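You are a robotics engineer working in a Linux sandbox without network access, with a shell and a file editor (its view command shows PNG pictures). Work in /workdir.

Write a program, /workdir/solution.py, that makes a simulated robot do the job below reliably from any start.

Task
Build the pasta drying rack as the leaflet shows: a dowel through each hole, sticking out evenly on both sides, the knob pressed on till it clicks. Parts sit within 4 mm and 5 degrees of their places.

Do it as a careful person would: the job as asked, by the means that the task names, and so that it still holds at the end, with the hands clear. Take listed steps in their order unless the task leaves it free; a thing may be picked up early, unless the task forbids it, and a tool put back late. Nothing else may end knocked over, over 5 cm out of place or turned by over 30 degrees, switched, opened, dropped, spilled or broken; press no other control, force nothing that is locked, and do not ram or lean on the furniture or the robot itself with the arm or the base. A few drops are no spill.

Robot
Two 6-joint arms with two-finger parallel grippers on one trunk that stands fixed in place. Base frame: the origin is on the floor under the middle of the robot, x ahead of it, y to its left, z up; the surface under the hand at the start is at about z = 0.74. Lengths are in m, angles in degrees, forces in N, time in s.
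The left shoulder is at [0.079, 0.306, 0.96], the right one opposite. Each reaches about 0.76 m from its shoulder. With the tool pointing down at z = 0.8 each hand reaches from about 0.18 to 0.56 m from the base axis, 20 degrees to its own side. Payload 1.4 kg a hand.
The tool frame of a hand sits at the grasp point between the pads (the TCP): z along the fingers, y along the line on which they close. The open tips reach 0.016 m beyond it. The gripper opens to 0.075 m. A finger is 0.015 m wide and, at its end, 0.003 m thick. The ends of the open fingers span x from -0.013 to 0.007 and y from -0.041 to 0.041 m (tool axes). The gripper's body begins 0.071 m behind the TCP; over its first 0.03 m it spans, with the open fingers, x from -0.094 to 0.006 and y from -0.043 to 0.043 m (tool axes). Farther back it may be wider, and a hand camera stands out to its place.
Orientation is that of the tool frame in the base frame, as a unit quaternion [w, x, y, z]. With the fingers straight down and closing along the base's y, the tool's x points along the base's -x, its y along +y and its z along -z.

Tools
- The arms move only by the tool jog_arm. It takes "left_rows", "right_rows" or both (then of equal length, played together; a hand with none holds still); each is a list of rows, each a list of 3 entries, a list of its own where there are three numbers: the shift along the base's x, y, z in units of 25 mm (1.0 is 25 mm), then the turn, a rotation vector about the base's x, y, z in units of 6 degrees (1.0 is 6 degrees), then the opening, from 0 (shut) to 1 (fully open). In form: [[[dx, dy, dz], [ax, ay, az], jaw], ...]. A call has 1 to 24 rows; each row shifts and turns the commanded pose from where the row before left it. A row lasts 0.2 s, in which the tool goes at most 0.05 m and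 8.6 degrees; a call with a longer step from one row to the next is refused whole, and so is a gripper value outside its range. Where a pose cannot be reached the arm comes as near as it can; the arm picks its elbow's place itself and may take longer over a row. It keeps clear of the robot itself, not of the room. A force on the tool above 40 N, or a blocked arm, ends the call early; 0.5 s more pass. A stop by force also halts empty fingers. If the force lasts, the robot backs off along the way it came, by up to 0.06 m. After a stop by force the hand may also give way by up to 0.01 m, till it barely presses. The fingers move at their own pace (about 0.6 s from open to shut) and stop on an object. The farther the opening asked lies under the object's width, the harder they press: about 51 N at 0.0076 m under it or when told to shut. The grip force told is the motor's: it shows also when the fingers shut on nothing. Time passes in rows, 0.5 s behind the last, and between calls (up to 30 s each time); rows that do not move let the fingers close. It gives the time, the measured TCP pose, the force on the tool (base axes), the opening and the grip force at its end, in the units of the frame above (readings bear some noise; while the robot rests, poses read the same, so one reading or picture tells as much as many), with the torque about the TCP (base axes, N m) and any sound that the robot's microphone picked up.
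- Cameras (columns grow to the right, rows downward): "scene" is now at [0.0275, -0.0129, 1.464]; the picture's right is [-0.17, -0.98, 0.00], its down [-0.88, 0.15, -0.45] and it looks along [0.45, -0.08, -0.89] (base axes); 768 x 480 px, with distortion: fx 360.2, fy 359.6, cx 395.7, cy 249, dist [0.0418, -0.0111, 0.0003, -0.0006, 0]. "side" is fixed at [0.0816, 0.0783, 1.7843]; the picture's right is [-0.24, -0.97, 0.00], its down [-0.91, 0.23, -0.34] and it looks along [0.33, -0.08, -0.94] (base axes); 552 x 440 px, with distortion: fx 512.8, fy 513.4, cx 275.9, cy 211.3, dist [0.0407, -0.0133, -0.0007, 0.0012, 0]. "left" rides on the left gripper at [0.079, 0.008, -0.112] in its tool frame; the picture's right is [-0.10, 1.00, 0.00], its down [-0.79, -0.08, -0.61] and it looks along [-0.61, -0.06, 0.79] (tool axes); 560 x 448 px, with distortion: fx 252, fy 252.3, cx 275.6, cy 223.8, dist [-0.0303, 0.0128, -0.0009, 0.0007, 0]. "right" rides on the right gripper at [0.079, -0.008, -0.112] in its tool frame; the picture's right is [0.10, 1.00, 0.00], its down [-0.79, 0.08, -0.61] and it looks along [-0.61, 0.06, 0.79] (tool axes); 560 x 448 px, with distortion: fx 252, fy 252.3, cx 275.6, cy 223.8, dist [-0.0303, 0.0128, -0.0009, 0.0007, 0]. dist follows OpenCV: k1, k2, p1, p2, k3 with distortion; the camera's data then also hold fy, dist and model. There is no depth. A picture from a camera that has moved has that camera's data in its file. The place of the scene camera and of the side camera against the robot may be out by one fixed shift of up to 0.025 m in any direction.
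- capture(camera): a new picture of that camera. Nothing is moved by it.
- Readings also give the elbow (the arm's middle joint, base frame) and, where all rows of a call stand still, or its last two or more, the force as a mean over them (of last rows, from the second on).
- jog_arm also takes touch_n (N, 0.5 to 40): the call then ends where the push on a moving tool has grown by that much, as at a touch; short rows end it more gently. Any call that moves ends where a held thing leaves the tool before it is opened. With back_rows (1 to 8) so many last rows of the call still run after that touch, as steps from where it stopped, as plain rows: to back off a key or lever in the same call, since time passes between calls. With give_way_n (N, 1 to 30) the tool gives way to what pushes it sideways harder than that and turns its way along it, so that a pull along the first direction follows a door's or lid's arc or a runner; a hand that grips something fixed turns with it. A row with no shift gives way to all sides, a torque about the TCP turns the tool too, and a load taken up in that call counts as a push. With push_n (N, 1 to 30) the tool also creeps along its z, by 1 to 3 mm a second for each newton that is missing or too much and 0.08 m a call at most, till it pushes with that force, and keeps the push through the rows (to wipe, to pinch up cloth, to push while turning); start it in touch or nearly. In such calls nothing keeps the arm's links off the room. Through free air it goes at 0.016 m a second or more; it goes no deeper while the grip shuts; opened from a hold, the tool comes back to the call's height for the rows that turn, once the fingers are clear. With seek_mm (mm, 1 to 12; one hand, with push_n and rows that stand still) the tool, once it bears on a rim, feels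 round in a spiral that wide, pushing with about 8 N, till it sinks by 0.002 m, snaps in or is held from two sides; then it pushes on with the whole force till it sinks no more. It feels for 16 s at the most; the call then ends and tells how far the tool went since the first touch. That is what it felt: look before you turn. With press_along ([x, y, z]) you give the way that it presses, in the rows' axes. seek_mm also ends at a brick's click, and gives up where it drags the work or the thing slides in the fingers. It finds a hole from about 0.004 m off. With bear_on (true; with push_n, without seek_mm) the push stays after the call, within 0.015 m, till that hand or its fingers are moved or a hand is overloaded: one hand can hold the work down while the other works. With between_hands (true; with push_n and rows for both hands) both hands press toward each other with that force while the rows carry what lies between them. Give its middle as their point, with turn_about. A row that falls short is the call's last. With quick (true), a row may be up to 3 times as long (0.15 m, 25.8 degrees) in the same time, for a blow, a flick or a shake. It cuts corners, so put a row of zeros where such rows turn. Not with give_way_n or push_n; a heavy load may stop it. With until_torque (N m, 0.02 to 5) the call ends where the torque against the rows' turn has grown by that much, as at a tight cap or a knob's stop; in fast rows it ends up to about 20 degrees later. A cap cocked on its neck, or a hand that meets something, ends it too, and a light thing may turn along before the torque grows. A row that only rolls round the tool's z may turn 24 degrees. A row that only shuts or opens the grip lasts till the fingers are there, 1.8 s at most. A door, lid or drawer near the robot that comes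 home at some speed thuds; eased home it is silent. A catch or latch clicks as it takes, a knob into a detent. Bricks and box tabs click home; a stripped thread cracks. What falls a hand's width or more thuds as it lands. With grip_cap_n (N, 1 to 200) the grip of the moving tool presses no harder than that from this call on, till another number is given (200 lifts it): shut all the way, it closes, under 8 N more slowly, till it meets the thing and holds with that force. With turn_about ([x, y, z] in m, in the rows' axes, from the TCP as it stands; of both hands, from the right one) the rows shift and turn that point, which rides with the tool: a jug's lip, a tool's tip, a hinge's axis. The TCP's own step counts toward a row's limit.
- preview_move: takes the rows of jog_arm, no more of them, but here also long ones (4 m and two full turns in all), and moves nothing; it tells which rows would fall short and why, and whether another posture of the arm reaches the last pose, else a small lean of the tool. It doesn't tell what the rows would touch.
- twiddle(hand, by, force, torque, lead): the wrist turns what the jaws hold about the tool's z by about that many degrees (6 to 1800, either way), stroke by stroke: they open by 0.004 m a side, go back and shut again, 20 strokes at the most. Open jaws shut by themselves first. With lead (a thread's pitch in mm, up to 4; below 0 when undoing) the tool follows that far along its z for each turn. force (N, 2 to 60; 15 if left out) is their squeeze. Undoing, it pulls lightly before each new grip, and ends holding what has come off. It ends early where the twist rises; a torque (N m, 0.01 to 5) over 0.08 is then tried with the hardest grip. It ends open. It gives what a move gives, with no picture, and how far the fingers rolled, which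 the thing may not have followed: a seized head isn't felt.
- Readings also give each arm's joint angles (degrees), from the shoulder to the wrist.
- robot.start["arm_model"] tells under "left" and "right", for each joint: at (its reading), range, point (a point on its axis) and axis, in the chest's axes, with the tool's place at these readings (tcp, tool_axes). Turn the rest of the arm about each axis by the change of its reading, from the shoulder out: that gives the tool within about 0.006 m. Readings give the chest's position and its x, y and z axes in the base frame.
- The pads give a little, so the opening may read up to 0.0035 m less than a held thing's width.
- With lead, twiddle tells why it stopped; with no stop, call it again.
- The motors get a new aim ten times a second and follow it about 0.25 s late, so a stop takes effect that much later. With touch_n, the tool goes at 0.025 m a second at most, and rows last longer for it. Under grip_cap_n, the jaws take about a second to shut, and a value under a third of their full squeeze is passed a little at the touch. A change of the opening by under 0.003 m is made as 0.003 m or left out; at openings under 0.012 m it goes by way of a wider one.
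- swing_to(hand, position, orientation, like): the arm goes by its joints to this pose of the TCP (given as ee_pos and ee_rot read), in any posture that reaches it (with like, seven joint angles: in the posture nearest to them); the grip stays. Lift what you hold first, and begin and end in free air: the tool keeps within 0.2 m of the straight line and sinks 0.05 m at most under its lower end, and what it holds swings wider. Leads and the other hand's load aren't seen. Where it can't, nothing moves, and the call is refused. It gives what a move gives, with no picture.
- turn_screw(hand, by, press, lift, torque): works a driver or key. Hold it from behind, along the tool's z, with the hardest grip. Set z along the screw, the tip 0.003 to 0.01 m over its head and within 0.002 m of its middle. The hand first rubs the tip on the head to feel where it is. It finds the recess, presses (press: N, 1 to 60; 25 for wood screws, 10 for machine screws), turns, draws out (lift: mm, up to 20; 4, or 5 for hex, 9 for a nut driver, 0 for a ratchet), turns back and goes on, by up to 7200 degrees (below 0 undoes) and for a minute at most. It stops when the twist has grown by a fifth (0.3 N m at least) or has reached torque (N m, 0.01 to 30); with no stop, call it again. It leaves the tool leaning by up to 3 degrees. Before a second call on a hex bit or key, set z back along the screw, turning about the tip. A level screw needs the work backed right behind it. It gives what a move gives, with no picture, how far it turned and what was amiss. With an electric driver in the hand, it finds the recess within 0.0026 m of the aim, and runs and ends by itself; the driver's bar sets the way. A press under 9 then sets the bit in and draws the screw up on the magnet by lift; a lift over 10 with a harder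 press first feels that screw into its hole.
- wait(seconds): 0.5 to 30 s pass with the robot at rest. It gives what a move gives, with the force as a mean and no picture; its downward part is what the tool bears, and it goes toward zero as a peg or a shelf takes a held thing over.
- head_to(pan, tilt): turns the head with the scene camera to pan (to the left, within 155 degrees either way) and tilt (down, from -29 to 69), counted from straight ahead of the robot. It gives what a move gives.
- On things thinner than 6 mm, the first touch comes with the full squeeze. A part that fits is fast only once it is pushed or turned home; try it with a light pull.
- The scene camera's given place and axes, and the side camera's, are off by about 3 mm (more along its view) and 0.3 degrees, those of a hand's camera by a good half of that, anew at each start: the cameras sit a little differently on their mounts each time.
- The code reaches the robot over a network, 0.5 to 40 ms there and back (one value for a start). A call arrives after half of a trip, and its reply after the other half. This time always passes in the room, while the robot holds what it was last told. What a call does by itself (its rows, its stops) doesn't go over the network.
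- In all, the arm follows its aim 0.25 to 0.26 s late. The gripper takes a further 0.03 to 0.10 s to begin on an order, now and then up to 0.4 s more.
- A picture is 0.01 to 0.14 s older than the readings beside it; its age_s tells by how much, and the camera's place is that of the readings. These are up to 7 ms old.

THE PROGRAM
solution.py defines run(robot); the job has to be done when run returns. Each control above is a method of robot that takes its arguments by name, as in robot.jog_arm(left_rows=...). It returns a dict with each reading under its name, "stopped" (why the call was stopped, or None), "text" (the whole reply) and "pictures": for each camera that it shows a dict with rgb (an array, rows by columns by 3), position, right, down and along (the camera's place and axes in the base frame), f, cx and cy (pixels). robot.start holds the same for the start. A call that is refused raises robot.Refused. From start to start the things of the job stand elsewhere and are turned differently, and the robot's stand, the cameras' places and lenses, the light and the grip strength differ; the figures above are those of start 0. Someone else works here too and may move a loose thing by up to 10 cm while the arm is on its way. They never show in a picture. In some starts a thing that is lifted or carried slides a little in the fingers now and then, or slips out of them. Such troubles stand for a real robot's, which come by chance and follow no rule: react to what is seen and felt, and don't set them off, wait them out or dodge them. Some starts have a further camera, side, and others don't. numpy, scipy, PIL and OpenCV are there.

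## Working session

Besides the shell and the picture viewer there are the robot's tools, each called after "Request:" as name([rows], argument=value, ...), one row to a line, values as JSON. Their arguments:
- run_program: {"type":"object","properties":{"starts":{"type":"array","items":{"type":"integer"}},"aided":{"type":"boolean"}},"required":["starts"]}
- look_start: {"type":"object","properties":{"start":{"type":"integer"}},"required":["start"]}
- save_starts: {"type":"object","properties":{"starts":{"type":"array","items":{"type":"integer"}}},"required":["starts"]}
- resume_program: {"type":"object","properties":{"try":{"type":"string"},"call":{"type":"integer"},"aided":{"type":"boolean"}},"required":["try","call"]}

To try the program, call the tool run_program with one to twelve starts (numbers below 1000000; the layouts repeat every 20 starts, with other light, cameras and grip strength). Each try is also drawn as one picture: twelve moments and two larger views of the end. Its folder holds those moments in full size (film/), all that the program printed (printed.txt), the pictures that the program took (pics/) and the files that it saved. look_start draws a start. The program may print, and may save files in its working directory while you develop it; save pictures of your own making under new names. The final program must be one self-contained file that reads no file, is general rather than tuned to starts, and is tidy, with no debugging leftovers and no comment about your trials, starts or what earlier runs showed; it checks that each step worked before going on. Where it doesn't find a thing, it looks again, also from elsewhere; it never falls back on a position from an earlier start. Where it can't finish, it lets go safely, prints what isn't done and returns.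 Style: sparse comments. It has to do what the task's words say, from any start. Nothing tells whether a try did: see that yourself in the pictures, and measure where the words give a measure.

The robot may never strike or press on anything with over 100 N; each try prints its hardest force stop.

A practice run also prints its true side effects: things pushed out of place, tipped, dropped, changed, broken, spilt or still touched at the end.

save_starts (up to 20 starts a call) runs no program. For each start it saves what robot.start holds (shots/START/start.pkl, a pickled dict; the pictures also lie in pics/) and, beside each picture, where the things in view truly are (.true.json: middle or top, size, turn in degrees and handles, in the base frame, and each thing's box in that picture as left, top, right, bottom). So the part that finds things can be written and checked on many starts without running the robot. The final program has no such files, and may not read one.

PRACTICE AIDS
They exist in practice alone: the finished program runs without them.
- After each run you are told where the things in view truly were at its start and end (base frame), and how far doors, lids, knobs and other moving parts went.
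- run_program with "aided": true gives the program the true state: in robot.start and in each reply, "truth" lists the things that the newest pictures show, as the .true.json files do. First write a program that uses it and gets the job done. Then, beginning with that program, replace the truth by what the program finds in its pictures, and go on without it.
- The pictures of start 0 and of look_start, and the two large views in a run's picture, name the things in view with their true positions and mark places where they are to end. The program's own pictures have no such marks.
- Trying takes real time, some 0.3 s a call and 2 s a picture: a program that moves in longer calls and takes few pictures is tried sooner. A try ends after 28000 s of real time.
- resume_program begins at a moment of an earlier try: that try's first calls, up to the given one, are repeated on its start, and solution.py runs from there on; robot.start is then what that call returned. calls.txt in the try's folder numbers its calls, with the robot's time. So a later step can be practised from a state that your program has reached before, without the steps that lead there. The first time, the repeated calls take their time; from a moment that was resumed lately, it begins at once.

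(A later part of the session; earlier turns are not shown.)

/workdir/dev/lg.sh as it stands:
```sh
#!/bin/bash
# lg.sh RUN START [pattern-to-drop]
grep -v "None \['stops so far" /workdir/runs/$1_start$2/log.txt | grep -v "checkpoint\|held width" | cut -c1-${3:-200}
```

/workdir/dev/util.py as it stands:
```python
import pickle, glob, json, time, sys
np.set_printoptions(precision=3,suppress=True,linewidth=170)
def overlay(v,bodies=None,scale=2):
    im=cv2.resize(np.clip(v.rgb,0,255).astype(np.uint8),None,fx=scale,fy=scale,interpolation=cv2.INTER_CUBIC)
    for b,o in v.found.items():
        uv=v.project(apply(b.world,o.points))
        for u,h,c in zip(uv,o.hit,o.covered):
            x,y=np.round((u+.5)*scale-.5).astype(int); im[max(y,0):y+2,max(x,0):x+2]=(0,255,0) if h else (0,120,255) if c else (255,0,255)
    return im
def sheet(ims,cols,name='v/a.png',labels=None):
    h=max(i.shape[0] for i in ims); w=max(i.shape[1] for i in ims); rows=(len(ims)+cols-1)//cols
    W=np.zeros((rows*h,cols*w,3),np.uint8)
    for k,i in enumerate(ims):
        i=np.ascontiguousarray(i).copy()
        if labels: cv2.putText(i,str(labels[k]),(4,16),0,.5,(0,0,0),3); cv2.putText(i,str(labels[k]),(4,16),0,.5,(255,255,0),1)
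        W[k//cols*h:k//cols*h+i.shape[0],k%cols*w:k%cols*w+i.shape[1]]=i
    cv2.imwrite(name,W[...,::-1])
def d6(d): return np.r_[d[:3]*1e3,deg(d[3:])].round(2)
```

```bash
cd /workdir; dev/lg.sh 037 29 210 | grep -v "ERR\|TRUE\|dowel rest" | cut -c1-210 | head -150
```

```text
   0.0 STEP 1 get_ready
   8.7 STEP 2 survey
   8.7   find 0 missing []
   8.7 STEP 3 calibrate
  88.3 STEP 4 furnish
  94.3 STEP 5 draw_post_near
  94.3  pick p left grasp 20 comfort 9 [351.15 125.1  754.43]
 102.5    slid 11 post 7
 108.0  put p [291.26 128.81 754.38]
 117.2    TRUTH moved rack post [493. 107. 754.] -95.0 -> [438. 114. 754.] -94.0 @ pic 16
 117.2    slid 16 post 6
 117.2  put off [ 1.9 -0.8 -0.  -0.   0.  -0.2]
 117.2 STEP 6 place_foot
 117.2 STEP 7 set_post
 117.2  pick p left grasp 9 comfort 18 [293.12 128.02 754.34]
 129.3  enter p left comfort 25 way [-0. -0. -1.]
 160.1    inhand 30 p [-2.2 -0.6  0.2  0.4  4.9  0.2]
 161.9    TRUTH moved rack foot [558. -61. 755.] -127.0 -> [555. -59. 755.] -128.0 @ pic 31
 210.9  entered [ 0.3  0.2  6.2 -0.2 -0.4 -0. ]
 216.6 STEP 8 thread 0 0.0052
 216.6  pick d3 right grasp 7 comfort 26 [ 487.18 -204.26  756.74]
 234.7  enter d3 right comfort 27 way [ 0.6   0.8  -0.03]
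 267.3  entered [ -85.4 -114.6    2.3    2.3   -1.3    0.8]
 270.2    TRUTH moved rack foot [555. -59. 755.] -128.0 -> [569. -43. 755.] -128.0 @ pic 74
 270.2   see x2 74l d3 54/68 p 185/192 f 36/37 | moved [ 0.   0.2  2.8  1.4 -1.1  0. ] 
 272.7    TRUTH moved rack foot [569. -43. 755.] -128.0 -> [563. -50. 755.] -128.0 @ pic 75
 272.7   see x2 75l d3 54/64 p 149/160 f 36/39 | moved [-0.1  0.  -4.1 -1.7  1.3  0. ] 
 276.2    TRUTH moved rack foot [563. -50. 755.] -128.0 -> [571. -40. 755.] -128.0 @ pic 76
 276.2   see x2 76l d3 45/72 p 189/195 f 34/34 | moved [-0.4  0.4  1.  -0.1 -0.   0.2] 
 278.7    inhand 77 d3 [ 4.2 -0.  -2.3 -0.4 -0.4 -0.2]
 281.9    TRUTH moved rack foot [571. -40. 755.] -128.0 -> [576. -29. 755.] -130.0 @ pic 78
 281.9    inhand 78 d3 [-0.2 -0.   1.2  0.  -2.6 -0. ]
 281.9   see x2 78l d3 77/85 p 232/237 f 28/28 | moved [ 0.7  0.8  3.8  2.1 -1.6 -0. ] 
 284.2    slid 79 dowel 4
 284.2    inhand 79 d3 [-4.   0.   1.9  0.1 -0.1  0.2]
 288.0    TRUTH moved rack foot [576. -29. 755.] -130.0 -> [577. -26. 755.] -131.0 @ pic 80
 293.3    TRUTH moved rack foot [577. -26. 755.] -131.0 -> [579. -14. 755.] -136.0 @ pic 82
 293.3    TRUTH moved leaflet [776.  32. 873.] -90.0 -> [781.  33. 873.] -90.0 @ pic 82
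 293.3   see x2 82l d3 76/81 p 223/227 f 23/29 | moved [ 0.4  0.3  3.6  1.6 -1.3 -0. ] 
 300.2    TRUTH moved rack foot [579. -14. 755.] -136.0 -> [580. -10. 755.] -137.0 @ pic 84
 300.2    inhand 84 d3 [-0.1 -0.   0.3  0.  -2.3  0. ]
 300.2   see x2 84l d3 76/79 p 207/210 f 21/32 | moved [ 0.4  0.4  4.3  1.7 -1.6 -0. ] 
 305.8    TRUTH moved rack foot [580. -10. 755.] -137.0 -> [583.   0. 755.] -141.0 @ pic 86
 305.8    TRUTH moved leaflet [781.  33. 873.] -90.0 -> [786.  34. 873.] -89.0 @ pic 86
 305.8    inhand 86 d3 [-0.1 -0.   0.7  0.  -3.  -0. ]
 305.8   see x2 86l d3 77/81 p 180/183 f 26/30 | moved [ 0.6  0.5  5.2  2.1 -2.1 -0. ] 
 312.1    inhand 88 d3 [-0.1 -0.   0.8  0.  -3.1 -0.1]
 317.6    TRUTH moved rack foot [583.   0. 755.] -141.0 -> [587.  12. 755.] -146.0 @ pic 90
 317.6    inhand 90 d3 [-0.2 -0.   0.5  0.  -3.1 -0. ]
 317.6   see x2 90l d3 77/84 p 131/133 f 23/24 | moved [ 0.7  0.6  5.6  2.  -2.4  0. ] 
 324.2    TRUTH moved leaflet [786.  34. 873.] -89.0 -> [790.  34. 873.] -89.0 @ pic 92
 324.2    inhand 92 d3 [-0.4  0.   0.9  0.  -3.2  0.1]
 332.2    TRUTH moved rack foot [587.  12. 755.] -146.0 -> [604.  28. 755.] -149.0 @ pic 95
 332.2    TRUTH moved leaflet [790.  34. 873.] -89.0 -> [806.  37. 873.] -89.0 @ pic 95
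 332.2   see x1 95l d3 71/89 p 65/66 f 18/19 | moved [ 0.1  0.2  2.2  0.5 -1.   0.1] 
 343.8    inhand 99 d3 [-1.5 -0.3  1.3  0.2 -3.4 -0.6]
 346.3    inhand 100 d3 [-0.3 -0.1 -0.4  0.1  2.3 -0.1]
 349.8    TRUTH moved rack foot [604.  28. 755.] -149.0 -> [608.  31. 755.] -149.0 @ pic 101
 349.8    TRUTH moved leaflet [806.  37. 873.] -89.0 -> [810.  38. 873.] -89.0 @ pic 101
 349.8    inhand 101 d3 [-1.1 -0.1  1.1  0.1 -3.1  0.1]
 355.8    inhand 103 d3 [-0.6 -0.2  0.6  0.2 -2.9 -0.3]
 358.2    inhand 104 d3 [-0.3  0.1 -0.2 -0.1  2.3  0.5]
 358.2  slide 142(1.6/1.9) JAM 145(2.5/-2.0) JAM 162(2.9/0.0) JAM 163(2.8/0.0) JAM 155(3.0/0.0) JAM 159(3.3/0.0) JAM 156(3.0/0.0) JAM 157(3.3/0.0) JAM 153(3.3/0.1) JAM 157(3.3/0.0) JAM 153(3.7/0.0) 139(4.0/1.9)
 361.5 TROUBLE dowel 1 sticks in its hole @ ['thread:1766', 'centre:1746', 'slide:1702']
 375.6   see x1 105s f 49/58 k 60/60 d0 92/120 d1 101/121 d2 119/121 d4 98/121 d5 104/121 d6 115/120 d7 95/121 | moved [ 2.1  6.   0.1 -0.1 -0.  -0.8] 
 375.6   find 105 missing []
 380.9   see x2 106l f 23/23 p 90/92 d3 66/66 | moved [ 0.4  0.2 -0.3 -0.1 -0.2  0.2] 
 393.6    slid 107 dowel -15
 393.6   see x2 107r f 50/53 p 246/255 d3 78/78 | moved [ 0.3 -1.   0.1  0.3  0.2 -0.5] 
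 393.6  REGRIP [124.27  77.2    2.55]
 398.5   see x1 108r d3 113/115 | moved [-0.4  4.3  1.3  0.1  0.4 -0.3] 
 414.0    TRUTH moved rack foot [608.  31. 755.] -149.0 -> [619.  42. 755.] -152.0 @ pic 111
 414.0    TRUTH moved leaflet [810.  38. 873.] -89.0 -> [821.  39. 873.] -89.0 @ pic 111
 414.0   see x2 111l d3 21/27 p 150/154 f 32/32 | moved [ 1.  -1.1  3.2  1.1 -1.2 -0.8] 
 416.4    TRUTH moved rack foot [619.  42. 755.] -152.0 -> [611.  37. 755.] -152.0 @ pic 112
 416.4   see x2 112l d3 17/22 p 143/151 f 38/38 | moved [-0.7  0.9 -3.3 -0.7  1.1  0.5] 
 420.6    TRUTH moved rack foot [611.  37. 755.] -152.0 -> [620.  43. 755.] -153.0 @ pic 113
 420.6   see x1 113l d3 25/30 p 147/154 f 32/32 | moved [ 0.4 -0.9 -0.3  0.1 -0.2 -0.5] 
 422.8    TRUTH moved rack foot [620.  43. 755.] -153.0 -> [612.  38. 755.] -153.0 @ pic 114
 422.8   see x2 114l d3 18/23 p 137/144 f 36/36 | moved [ 0.  -0.1 -0.3 -0.   0.2  0. ] 
 426.1    TRUTH moved rack foot [612.  38. 755.] -153.0 -> [623.  45. 755.] -153.0 @ pic 115
 426.1    TRUTH moved leaflet [821.  39. 873.] -89.0 -> [824.  40. 873.] -89.0 @ pic 115
 426.1   see x1 115l d3 27/31 p 144/154 f 34/34 | moved [ 0.3 -0.7  0.  -0.  -0.1 -0.2] 
 428.2    TRUTH moved rack foot [623.  45. 755.] -153.0 -> [611.  39. 755.] -153.0 @ pic 116
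 428.2   see x2 116l d3 20/24 p 143/150 f 38/38 | moved [-0.1  0.2 -0.3  0.   0.2  0.1] 
 431.8    TRUTH moved rack foot [611.  39. 755.] -153.0 -> [623.  46. 755.] -154.0 @ pic 117
 431.8   see x1 117l d3 28/31 p 151/154 f 34/34 | moved [-0.2  0.3 -0.1  0.  -0.1  0. ] 
 433.9    TRUTH moved rack foot [623.  46. 755.] -154.0 -> [611.  40. 755.] -154.0 @ pic 118
 433.9   see x2 118l d3 21/24 p 138/144 f 38/38 | moved [ 0.1 -0.3 -0.   0.  -0.  -0. ] 
 437.5    TRUTH moved rack foot [611.  40. 755.] -154.0 -> [624.  50. 755.] -156.0 @ pic 119
 437.5   see x1 119l d3 30/33 p 145/152 f 34/34 | moved [-0.5  0.9 -0.1  0.  -0.   0.1] 
 439.7    TRUTH moved rack foot [624.  50. 755.] -156.0 -> [611.  43. 755.] -156.0 @ pic 120
 439.7   see x3 120l d3 23/26 p 141/148 f 36/37 | moved [ 0.5 -1.2  0.4 -0.  -0.  -0.2] 
 443.4    TRUTH moved rack foot [611.  43. 755.] -156.0 -> [625.  54. 755.] -157.0 @ pic 121
 443.4   see x2 121l d3 34/35 p 150/155 f 36/36 | moved [-0.8  1.6  0.1 -0.  -0.1  0.4] 
 445.8    TRUTH moved rack foot [625.  54. 755.] -157.0 -> [611.  45. 755.] -157.0 @ pic 122
 445.8   see x3 122l d3 26/28 p 135/154 f 32/32 | moved [ 0.6 -1.5  0.8  0.1 -0.1 -0.3] 
 449.9    TRUTH moved rack foot [611.  45. 755.] -157.0 -> [627.  53. 755.] -158.0 @ pic 123
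 449.9   see x2 123l d3 34/36 p 117/155 f 35/35 | moved [-0.6  1.3 -0.1  0.  -0.   0.2] 
 452.4    TRUTH moved rack foot [627.  53. 755.] -158.0 -> [612.  47. 755.] -157.0 @ pic 124
 452.4   see x3 124l d3 30/30 p 149/154 f 31/31 | moved [ 0.5 -1.6  0.4 -0.1 -0.  -0.4] 
 456.2    TRUTH moved rack foot [612.  47. 755.] -157.0 -> [627.  56. 755.] -158.0 @ pic 125
 456.2   see x1 125l d3 38/39 p 144/157 f 36/37 | moved [-0.7  1.5 -0.1 -0.   0.1  0.2] 
 458.4    TRUTH moved rack foot [627.  56. 755.] -158.0 -> [611.  50. 755.] -158.0 @ pic 126
 458.4   see x3 126l d3 29/30 p 142/158 f 30/30 | moved [ 0.5 -1.5  0.2 -0.1 -0.  -0.3] 
 462.2    TRUTH moved rack foot [611.  50. 755.] -158.0 -> [628.  57. 755.] -158.0 @ pic 127
 462.2   see x1 127l d3 37/38 p 154/157 f 38/38 | moved [-0.6  1.3 -0.2 -0.   0.1  0.2] 
 464.4    TRUTH moved rack foot [628.  57. 755.] -158.0 -> [612.  51. 755.] -158.0 @ pic 128
 464.4    inhand 128 d3 [ 5.6 -0.2 -4.4  0.5  0.9  0.2]
 464.4   see x4 128l d3 32/32 p 148/170 f 31/31 | moved [-6.5 -5.  -1.7 -0.7  0.8 -0.5] ASTRAY p
 464.4  slide 144(2.1/-1.0) JAM 146(2.3/-1.9) JAM 144(3.3/-1.8) JAM 144(3.9/-1.7) JAM 144(3.7/-0.8) JAM 144(3.9/-1.8) JAM 144(3.9/-2.0) JAM 143(3.9/-2.2) JAM 144(4.0/-2.0) foot [ 1.8 17.3 -8.5]
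 467.8 TROUBLE the post is not where it was @ ['thread:1772', 'centre:1746', 'slide:1700', 'confirm:1399']
 475.0    TRUTH moved rack foot [612.  51. 755.] -158.0 -> [577.  33. 755.] -158.0 @ pic 129
 475.0   see x4 129s f 13/53 k 60/60 d0 95/120 d1 102/121 d2 119/121 d4 45/57 d5 44/52 d6 48/62 d7 96/121 | moved [ 0.  0.  0.  0. -0. -0.] ASTRAY f
 475.0   find 129 missing []
 475.0  put d3 [ 488.36 -202.62  756.66]
 484.3    TRUTH moved rack foot [577.  33. 755.] -158.0 -> [ 643. -195.  755.] -177.0 @ pic 130
 484.3    TRUTH new long dowel [ 491. -285.  757.] -22.0 @ pic 130
 484.3    TRUTH new long dowel [ 477. -322.  757.] -22.0 @ pic 130
 484.3    TRUTH new long dowel [ 462. -358.  757.] -22.0 @ pic 130
 484.3    inhand 130 131 d3 [-4.2 -1.5  0.5 -0.8 -0.7 -2.3]
 486.2 TROUBLE something is in the way of the right hand @ ['thread:1762', 'clear_knob:1640', 'empty_hands:1475', 'set_aside:1470', 'put_down:1452', 'settle:900']
 488.3    TRUTH moved rack foot [ 643. -195.  755.] -177.0 -> [ 647. -215.  760.] 175.0 @ pic 132
 488.3    TRUTH new long dowel [ 492. -291.  757.] -25.0 @ pic 132
 488.3    TRUTH new long dowel [ 475. -328.  757.] -25.0 @ pic 132
 488.3    TRUTH new long dowel [ 458. -363.  757.] -25.0 @ pic 132
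 488.3   see x4 132s f 0/54 k 60/60 d0 96/120 d1 102/121 d2 117/121 d4 28/44 d5 0/60 d6 0/41 d7 99/121 | moved [ 0.  0.  0.  0. -0. -0.] ASTRAY f d5 d6
 488.3   find 132 missing ['d6', 'f']
 509.9    TRUTH moved rack foot [ 647. -215.  760.] 175.0 -> [ 643. -223.  755.] 173.0 @ pic 133
 509.9    TRUTH new long dowel [ 491. -295.  757.] -27.0 @ pic 133
 509.9    TRUTH moved long dowel [ 473. -332.  757.] -5.0 -> [ 473. -330.  757.] -27.0 @ pic 133
 509.9    TRUTH new long dowel [ 455. -366.  757.] -27.0 @ pic 133
 509.9   see x4 133l k 56/56 d0 115/123 d1 103/118 d2 111/122 d4 59/61 d5 21/72 d7 112/122 | moved [ 0.2  0.2  0.   0.   0.  -0. ] ASTRAY d4
 509.9   find 133 missing ['f']
 535.7   find 134 missing ['f']
 547.5   find 135 missing ['f']
 555.4  put d3 [ 488.36 -202.62  756.66]
 557.0    TRUTH moved rack foot [ 643. -223.  755.] 173.0 -> [ 639. -229.  755.] 176.0 @ pic 136
 557.0    TRUTH new long dowel [ 491. -299.  757.] -29.0 @ pic 136
 557.0    TRUTH new long dowel [ 471. -334.  757.] -29.0 @ pic 136
 557.0    TRUTH new long dowel [ 452. -368.  757.] -29.0 @ pic 136
 557.0    inhand 136 137 d3 [-3.5  0.   3.2 -0.  -9.   1.7]
 564.0    TRUTH new long dowel [ 486. -212.  765.] -8.0 @ pic 138
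 564.0  put off [-5.8  4.2 -0.1 -0.  -0.  -0.4]
 564.0  pick d3 right grasp 6 comfort 23 [ 482.59 -198.43  756.52]
 582.9    inhand 141 142 d3 [-0.2  0.1  2.2  0.1 -7.2  0.3]
 582.9  enter d3 right comfort 21 way [0.92 0.4  0.  ]
 586.5    inhand 143 144 d3 [-2.3  0.3  6.3 -0.  -0.6  0.3]
 609.2  entered [-125.9  -55.5    0.7    0.1   -0.9    0.3]
 624.0  slide 136(1.5/-1.8) 112(1.5/-1.8) 87(1.4/-1.8) 61(1.4/-1.8) 37(1.4/-1.8) 12(1.4/-1.8) 0(1.4/-1.8) foot [0.1 0.  0. ]
```

View /workdir/runs/037_start29/film.png

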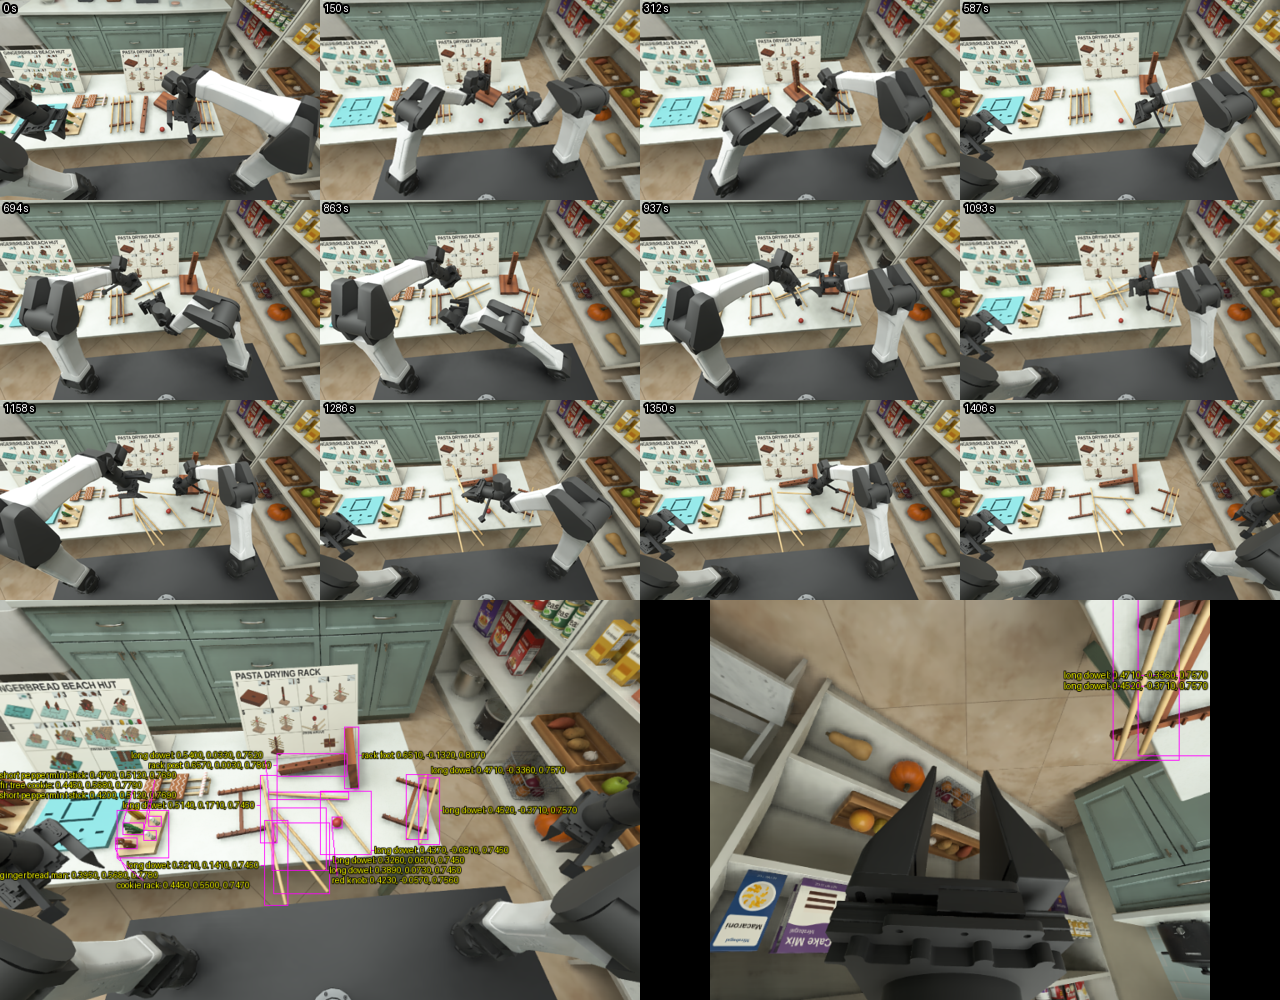

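```bash
cd /workdir; dev/lg.sh 037 32 230 | grep -v "ERR\|TRUE\|dowel rest" | head -60; echo; dev/lg.sh 037 29 200 | grep "ERR" | head -30
```

```text
   0.0 STEP 1 get_ready
   9.4 STEP 2 survey
   9.4   find 0 missing []
   9.4 STEP 3 calibrate
  76.6 STEP 4 furnish
  83.7 STEP 5 draw_post_near
  83.7 STEP 6 place_foot
  83.7  pick f left grasp 3 comfort 20 [468.07  48.24 740.63]
  97.2    TRUTH moved rack foot [462.  44. 755.] 157.0 -> [473. -52. 755.] 158.0 @ pic 10
  97.2   see x4 10l f 16/87 | moved [0. 0. 0. 0. 0. 0.] ASTRAY f
  97.2 TROUBLE the foot is not where it was @ ['place_foot:1632', 'move:1593', 'fetch:1489', 'pick:1441', 'grasp:1419', 'confirm:1399']
 105.2   find 11 missing []
 105.2  pick f right grasp 9 comfort 20 [480.64 -48.18 740.02]
 128.9  put f [450.74  28.53 740.  ]
 141.0    TRUTH moved rack foot [473. -52. 755.] 158.0 -> [444.  23. 755.] -135.0 @ pic 18
 141.0  put off [-0.7 -0.2  0.3  0.  -0.   0.2]
 141.0 STEP 7 set_post
 141.0  pick p left grasp 0 comfort 21 [227.38 179.07 754.54]
 160.9  enter p left comfort 22 way [ 0.  0. -1.]
 188.0  entered [ 0.4  0.3  7.6  0.1 -0.7 -0.1]
 193.8 STEP 8 thread 0 0.0052
 193.8  pick d4 left grasp 14 comfort 16 [434.08 262.9  756.93]
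 210.0  enter d4 left comfort 15 way [ 0.7   0.71 -0.03]
 233.9    inhand 41 d4 [ 0.8 -0.8  3.8 -0.   0.8  0.2]
 249.3  entered [-95.3 -97.8   0.6   0.8  -1.    0.4]
 255.2    TRUTH moved rack foot [444.  23. 755.] -135.0 -> [447.  24. 755.] -136.0 @ pic 50
 260.6    TRUTH moved rack foot [447.  24. 755.] -136.0 -> [458.  34. 755.] -136.0 @ pic 52
 260.6   see x1 52r d4 47/60 p 137/151 f 57/57 | moved [-0.5  0.4  1.7  0.4 -0.4  0.2] 
 262.8    TRUTH moved rack foot [458.  34. 755.] -136.0 -> [451.  29. 755.] -136.0 @ pic 53
 262.8    slid 53 dowel 6
 262.8    inhand 53 d4 [ 6.1 -0.1 -0.8 -0.  -0.2 -0.1]
 262.8   see x3 53r d4 40/56 p 126/133 f 56/56 | moved [ 4.3  4.  -2.5 -0.3  0.3 -0. ] 
 266.4    TRUTH moved rack foot [451.  29. 755.] -136.0 -> [460.  38. 755.] -136.0 @ pic 54
 266.4   see x2 54r d4 55/60 p 151/161 f 57/58 | moved [-3.9  1.   3.   0.9 -0.7  1.5] 
 268.9    TRUTH moved rack foot [460.  38. 755.] -136.0 -> [450.  31. 755.] -136.0 @ pic 55
 268.9   see x1 55r d4 44/54 p 132/140 f 56/56 | moved [-0.8 -1.7 -2.3 -0.3  0.4 -0.3] 
 272.1    TRUTH moved rack foot [450.  31. 755.] -136.0 -> [461.  39. 756.] -137.0 @ pic 56
 272.1   see x2 56r d4 55/60 p 150/164 f 57/58 | moved [-0.   1.3  3.   1.  -1.   0.5] 
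 274.6    TRUTH moved rack foot [461.  39. 756.] -137.0 -> [453.  33. 755.] -137.0 @ pic 57
 274.6   see x1 57r d4 46/54 p 134/146 f 56/56 | moved [-0.4 -0.5 -1.1 -0.3  0.3 -0. ] 
 277.9    TRUTH moved rack foot [453.  33. 755.] -137.0 -> [464.  41. 756.] -137.0 @ pic 58
 277.9   see x1 58r d4 47/62 p 157/168 f 59/60 | moved [ 0.2  0.1  1.2  0.2 -0.3 -0. ] 
 280.1    TRUTH moved rack foot [464.  41. 756.] -137.0 -> [455.  35. 756.] -137.0 @ pic 59
 280.1   see x1 59r d4 49/56 p 139/152 f 56/57 | moved [-0.4 -0.3 -1.  -0.1  0.1  0.1] 
 283.1    TRUTH moved rack foot [455.  35. 756.] -137.0 -> [467.  45. 756.] -138.0 @ pic 60
 283.1   see x2 60r d4 55/63 p 162/173 f 60/61 | moved [ 0.6  0.8  2.   0.8 -0.9  0.2] 
 285.4    TRUTH moved rack foot [467.  45. 756.] -138.0 -> [458.  39. 755.] -138.0 @ pic 61
 285.4   see x1 61r d4 54/60 p 141/155 f 57/57 | moved [-0.6 -1.1 -1.3 -0.3  0.4 -0.2] 
 288.6    TRUTH moved rack foot [458.  39. 755.] -138.0 -> [469.  50. 756.] -139.0 @ pic 62
 288.6   see x1 62r d4 54/66 p 174/185 f 64/64 | moved [ 0.1  0.1  1.6  0.4 -0.5  0. ] 
 290.8    TRUTH moved rack foot [469.  50. 756.] -139.0 -> [460.  44. 755.] -139.0 @ pic 63
 290.8    slid 63 dowel 7
 290.8    inhand 63 d4 [ 3.9 -0.  -1.2  0.  -0.1 -0. ]
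 290.8   see x2 63r d4 56/63 p 143/154 f 59/59 | moved [ 2.9  2.7 -0.5 -0.1  0.1 -0. ] 
 294.1    TRUTH moved rack foot [460.  44. 755.] -139.0 -> [471.  53. 756.] -139.0 @ pic 64
 294.1   see x1 64r d4 54/67 p 188/195 f 64/67 | moved [-1.5  1.2  0.6  0.4 -0.1  0.5] 
 296.3    TRUTH moved rack foot [471.  53. 756.] -139.0 -> [460.  48. 756.] -139.0 @ pic 65
 296.3   see x1 65r d4 50/62 p 149/161 f 59/60 | moved [-0.4 -0.4 -1.2 -0.2  0.2  0. ] 
 299.4    TRUTH moved rack foot [460.  48. 756.] -139.0 -> [473.  58. 756.] -139.0 @ pic 66
 299.4   see x1 66r d4 59/68 p 190/202 f 66/70 | moved [-0.9  0.4  2.2  0.5 -0.5  0.2] 

  33.0    ERR 1 f [-5.  4. -0.]
 101.0    ERR 10 p [ 0. -9. -4.]
 102.5    ERR 11 p [ 0. -9. -4.]
 108.0    ERR 12 13 p [ 2. -7. -3.]
 110.2    ERR 14 15 p [ 2. -7. -3.]
 117.2    ERR 16 p [ 0. -5. -4.]
 122.0    ERR 17 p [ 0. -5. -7.]
 123.4    ERR 18 p [ 0. -6. -7.]
 129.3    ERR 19 20 p [ 2. -6. -5.]
 134.6    ERR 21 22 f [9. 5. 0.]
 140.5    ERR 23 f [9. 6. 0.]
 141.9    ERR 24 f [9. 6. 0.]
 148.1    ERR 25 f [10.  6.  0.]
 149.7    ERR 26 f [10.  6.  0.]
 150.9    ERR 27 f [10.  6.  0.]
 152.1    ERR 28 f [10.  6.  0.]
 153.4    ERR 29 f [10.  6.  0.]
 160.1    ERR 30 f [10.  6.  0.]
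 161.9    ERR 31 32 f [10.  5.  0.]
 164.7    ERR 33 f [10.  5.  0.]
 166.0    ERR 34 f [10.  5.  0.]
 167.4    ERR 35 f [10.  5.  0.]
 171.3    ERR 36 f [10.  5.  0.]
 172.7    ERR 37 f [10.  5.  0.]
 174.3    ERR 38 f [10.  5.  0.]
 175.8    ERR 39 f [10.  5.  0.]
 177.0    ERR 40 f [10.  5.  0.]
 178.2    ERR 41 f [10.  5.  0.]
 179.5    ERR 42 f [10.  5.  0.]
 186.2    ERR 43 f [10.  5.  0.]
```

```bash
cd /workdir; for n in 30 31 33 34 35 36; do echo == $n; dev/lg.sh 037 $n 170 | grep -v "STEP\|entered\| enter \|ERR\| put \|pick\|slid \|TRUE\|dowel rest\|inhand\|  see\|  find" | grep -v " slide [0-9(). /-]* foot \[ *-\?[0-4]\.[0-9 ]* *-\?[0-4]\.[0-9 ]* "; done
```

```text
== 30
 114.5    TRUTH moved rack post [487.  31. 754.] -91.0 -> [430.  32. 754.] -91.0 @ pic 16
 148.1    TRUTH moved rack foot [ 456. -109.  755.] -94.0 -> [ 438. -120.  755.] -136.0 @ pic 23
 268.4    TRUTH moved red knob [ 581. -126.  756.] -94.0 -> [ 620. -249.  756.] -167.0 @ pic 50
 556.7    TRUTH new long dowel [423. 225. 757.] 13.0 @ pic 139
 713.8  slide 142(1.3/1.8) 115(1.7/0.6) 92(1.5/1.4) 64(2.0/0.4) 43(1.8/1.8) 18(1.8/1.8) 5(1.0/-0.2) 3(1.3/-0.1) 4(1.5/0.6) 4(1.3/0.0) 5(1.4/1.1) 3(0.8/-0.1) 3(1.2/-0.1) 1
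 786.5  slide 137(1.7/0.1) 111(1.7/0.1) 87(1.6/0.1) 62(1.9/0.1) 37(1.8/0.0) 19(1.8/1.7) 6(0.8/-0.1) 2(1.3/-0.0) 2(1.4/0.4) 3(1.6/1.1) 2(1.9/1.4) 2(2.0/1.5) 2(2.1/1.6) 1(-
 942.2  REGRIP [ 2.56 -2.54 -0.01]
1074.8    !! ['heard: snap']
== 31
 118.5    TRUTH moved rack foot [ 305. -154.  755.] 22.0 -> [ 346. -170.  755.] 45.0 @ pic 16
 190.4    TRUTH moved red knob [ 446. -279.  756.] 130.0 -> [ 426. -294.  756.] 115.0 @ pic 36
 761.0  slide 135(1.5/-0.2) 113(1.6/-0.0) 90(1.6/0.3) 63(1.6/0.0) 44(1.6/1.6) 15(1.9/0.3) 5(1.6/1.6) 4(0.9/-0.7) 7(1.5/0.4) 7(1.8/1.8) 7(0.9/-0.3) 3(1.7/0.0) 2(1.5/0.6) 1
 830.5  REGRIP [ 2.07 -2.01 -0.  ]
 880.9  REGRIP [ 2.46  2.52 -0.01]
 969.4  REGRIP [-1.88 -1.95  0.01]
1070.3  REGRIP [ 1.84 -1.78 -0.01]
1216.5    !! ['heard: snap']
== 33
 110.8    !! ['stopped in row 4 (right hand): the held thing left the tool; the commanded pose is now the measured one']
 118.9    TRUTH moved rack foot [456. -11. 755.] -90.0 -> [447. -19. 755.] -90.0 @ pic 12
 152.5    TRUTH moved rack foot [447. -19. 755.] -90.0 -> [491. -34. 755.] -136.0 @ pic 19
 152.5    TRUTH moved leaflet [681.  53. 873.] -91.0 -> [693.  56. 873.] -90.0 @ pic 19
 282.1  slide 135(2.1/0.0) 110(1.4/0.1) 87(2.0/0.1) 62(2.0/0.2) 37(2.3/0.4) 13(2.3/0.3) 2(2.6/1.1) 2(1.2/-0.5) 2(1.5/0.0) 3(1.9/0.3) 1(2.2/0.6) 1(2.1/0.5) foot [-1.  -0.6
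 908.2  REGRIP [3.05 3.11 0.  ]
 973.5  REGRIP [-1.81  1.8   0.02]
1019.7  REGRIP [-4.55  4.46  0.04]
1145.0    !! ['heard: snap']
1216.9  REGRIP [-2.04  2.    0.02]
== 34
 122.7    TRUTH moved rack foot [375. -60. 755.] 166.0 -> [303. -84. 755.] -135.0 @ pic 16
 199.9    TRUTH moved red knob [233.   0. 756.] -2.0 -> [238.  30. 756.] -47.0 @ pic 37
 447.9    TRUTH moved rack foot [303. -84. 755.] -135.0 -> [301. -81. 756.] -134.0 @ pic 117
 833.2  REGRIP [ 1.96  1.97 -0.  ]
 876.4  REGRIP [ 1.86  1.87 -0.01]
 924.3  REGRIP [-2.84  2.84  0.04]
 968.0  REGRIP [ 3.5  -3.51 -0.05]
1113.5    !! ['heard: snap']
== 35
 128.7    TRUTH moved rack foot [399. -17. 755.] -85.0 -> [408. -36. 755.] -135.0 @ pic 16
 210.2    TRUTH moved red knob [533. -48. 756.] 91.0 -> [501.  87. 756.] 30.0 @ pic 37
 411.9    TRUTH new long dowel [ 402. -335.  757.] 5.0 @ pic 104
 793.5  REGRIP [-2.01  2.03  0.02]
 916.8    !! ['heard: snap']
== 36
 119.5    TRUTH moved rack foot [ 346. -127.  755.] -90.0 -> [ 342. -128.  755.] -135.0 @ pic 16
 200.3    TRUTH moved red knob [ 246. -215.  756.] 169.0 -> [ 252. -260.  756.] 169.0 @ pic 41
 406.6    TRUTH new long dowel [ 344. -441.  757.] 4.0 @ pic 108
 810.6  REGRIP [ 3.08  3.02 -0.01]
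 865.0  REGRIP [ 1.65 -1.67 -0.02]
 921.1  REGRIP [ 1.78  1.77 -0.01]
1044.5    !! ['heard: snap']
```

```bash
cd /workdir; cat dev/sh.py; dev/lg.sh 037 32 330 | grep "slide\|TROUBLE\|REGRIP\|force\|!!" | head; python dev/sh.py 037_start32 0.8 2 47 49 50 52
```

```text
import sys,glob,cv2,numpy as np
exec(open('/workdir/dev/util.py').read())
d=glob.glob(f'/workdir/runs/{sys.argv[1]}*')[0]; sc=float(sys.argv[2]); cols=int(sys.argv[3])
fs=[f for n in sys.argv[4:] for f in sorted(glob.glob(f'{d}/o{int(n):02d}_*')+glob.glob(f'{d}/o{int(n):03d}_*'))]
fs=list(dict.fromkeys(fs))
sheet([cv2.resize(cv2.imread(f)[...,::-1],None,fx=sc,fy=sc,interpolation=cv2.INTER_AREA) for f in fs],cols,'/workdir/v/a.png',[f.split('/')[-1] for f in fs])
  97.2 TROUBLE the foot is not where it was @ ['place_foot:1632', 'move:1593', 'fetch:1489', 'pick:1441', 'grasp:1419', 'confirm:1399']
 334.2  slide 137(1.8/0.1) 113(1.5/0.1) JAM 103(1.6/1.5) JAM 97(2.9/1.4) JAM 102(3.5/1.8) JAM 103(3.3/1.9) JAM 101(3.7/2.2) JAM 104(3.3/1.9) JAM 100(3.5/2.0) JAM 102(3.8/2.5) JAM 102(3.5/2.0) JAM 103(3.6/2.1) JAM 106(3.6/2.2) JAM 107(3.5/2.2) JAM 107(3.5/2.2) JAM 104(3.5/2.1) foot [28.1 64.1 -2.9]
 337.4 TROUBLE dowel 1 sticks in its hole @ ['thread:1766', 'centre:1746', 'slide:1702']
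 367.7  REGRIP [72.49 67.28  0.49]
 472.1  slide 99(1.3/-0.3) JAM 101(2.6/-1.0) JAM 101(3.9/-1.2) JAM 101(4.1/-0.8) JAM 101(4.2/-0.2) JAM 101(4.3/-0.4) JAM 100(4.5/-0.8) JAM 101(4.3/-0.6) JAM 102(4.3/-0.8) JAM 104(4.2/-1.3) JAM 102(4.4/-0.1) JAM 101(4.2/-0.4) JAM 99(4.1/-0.9) JAM 99(4.2/-1.6) JAM 101(4.1/-1.5) JAM 99(4.3/-1.9) foot [31.4 41.6  0.2]
 476.0 TROUBLE dowel 1 sticks in its hole @ ['thread:1772', 'centre:1746', 'slide:1702']
 504.4  REGRIP [70.23 65.45  5.26]
 614.2  slide 96(1.4/-3.1) JAM 96(2.6/-1.1) JAM 96(3.8/0.5) JAM 97(4.4/1.2) JAM 97(4.5/1.0) JAM 94(4.6/1.3) JAM 92(4.5/1.7) JAM 90(4.9/1.5) JAM 93(4.8/1.4) JAM 89(4.6/3.1) JAM 86(5.0/3.2) JAM 85(4.5/2.5) JAM 83(4.1/3.3) JAM 181(4.6/1.8) 151(5.3/3.8) JAM 152(4.4/2.9) foot [22.6 68.4  7.5]
 617.0 TROUBLE dowel 1 sticks in its hole @ ['thread:1772', 'centre:1746', 'slide:1702']
 649.9 TROUBLE the dowel is not where it was @ ['thread:1764', 'enter:1575', 'line_up:1558', 'confirm:1399']
```

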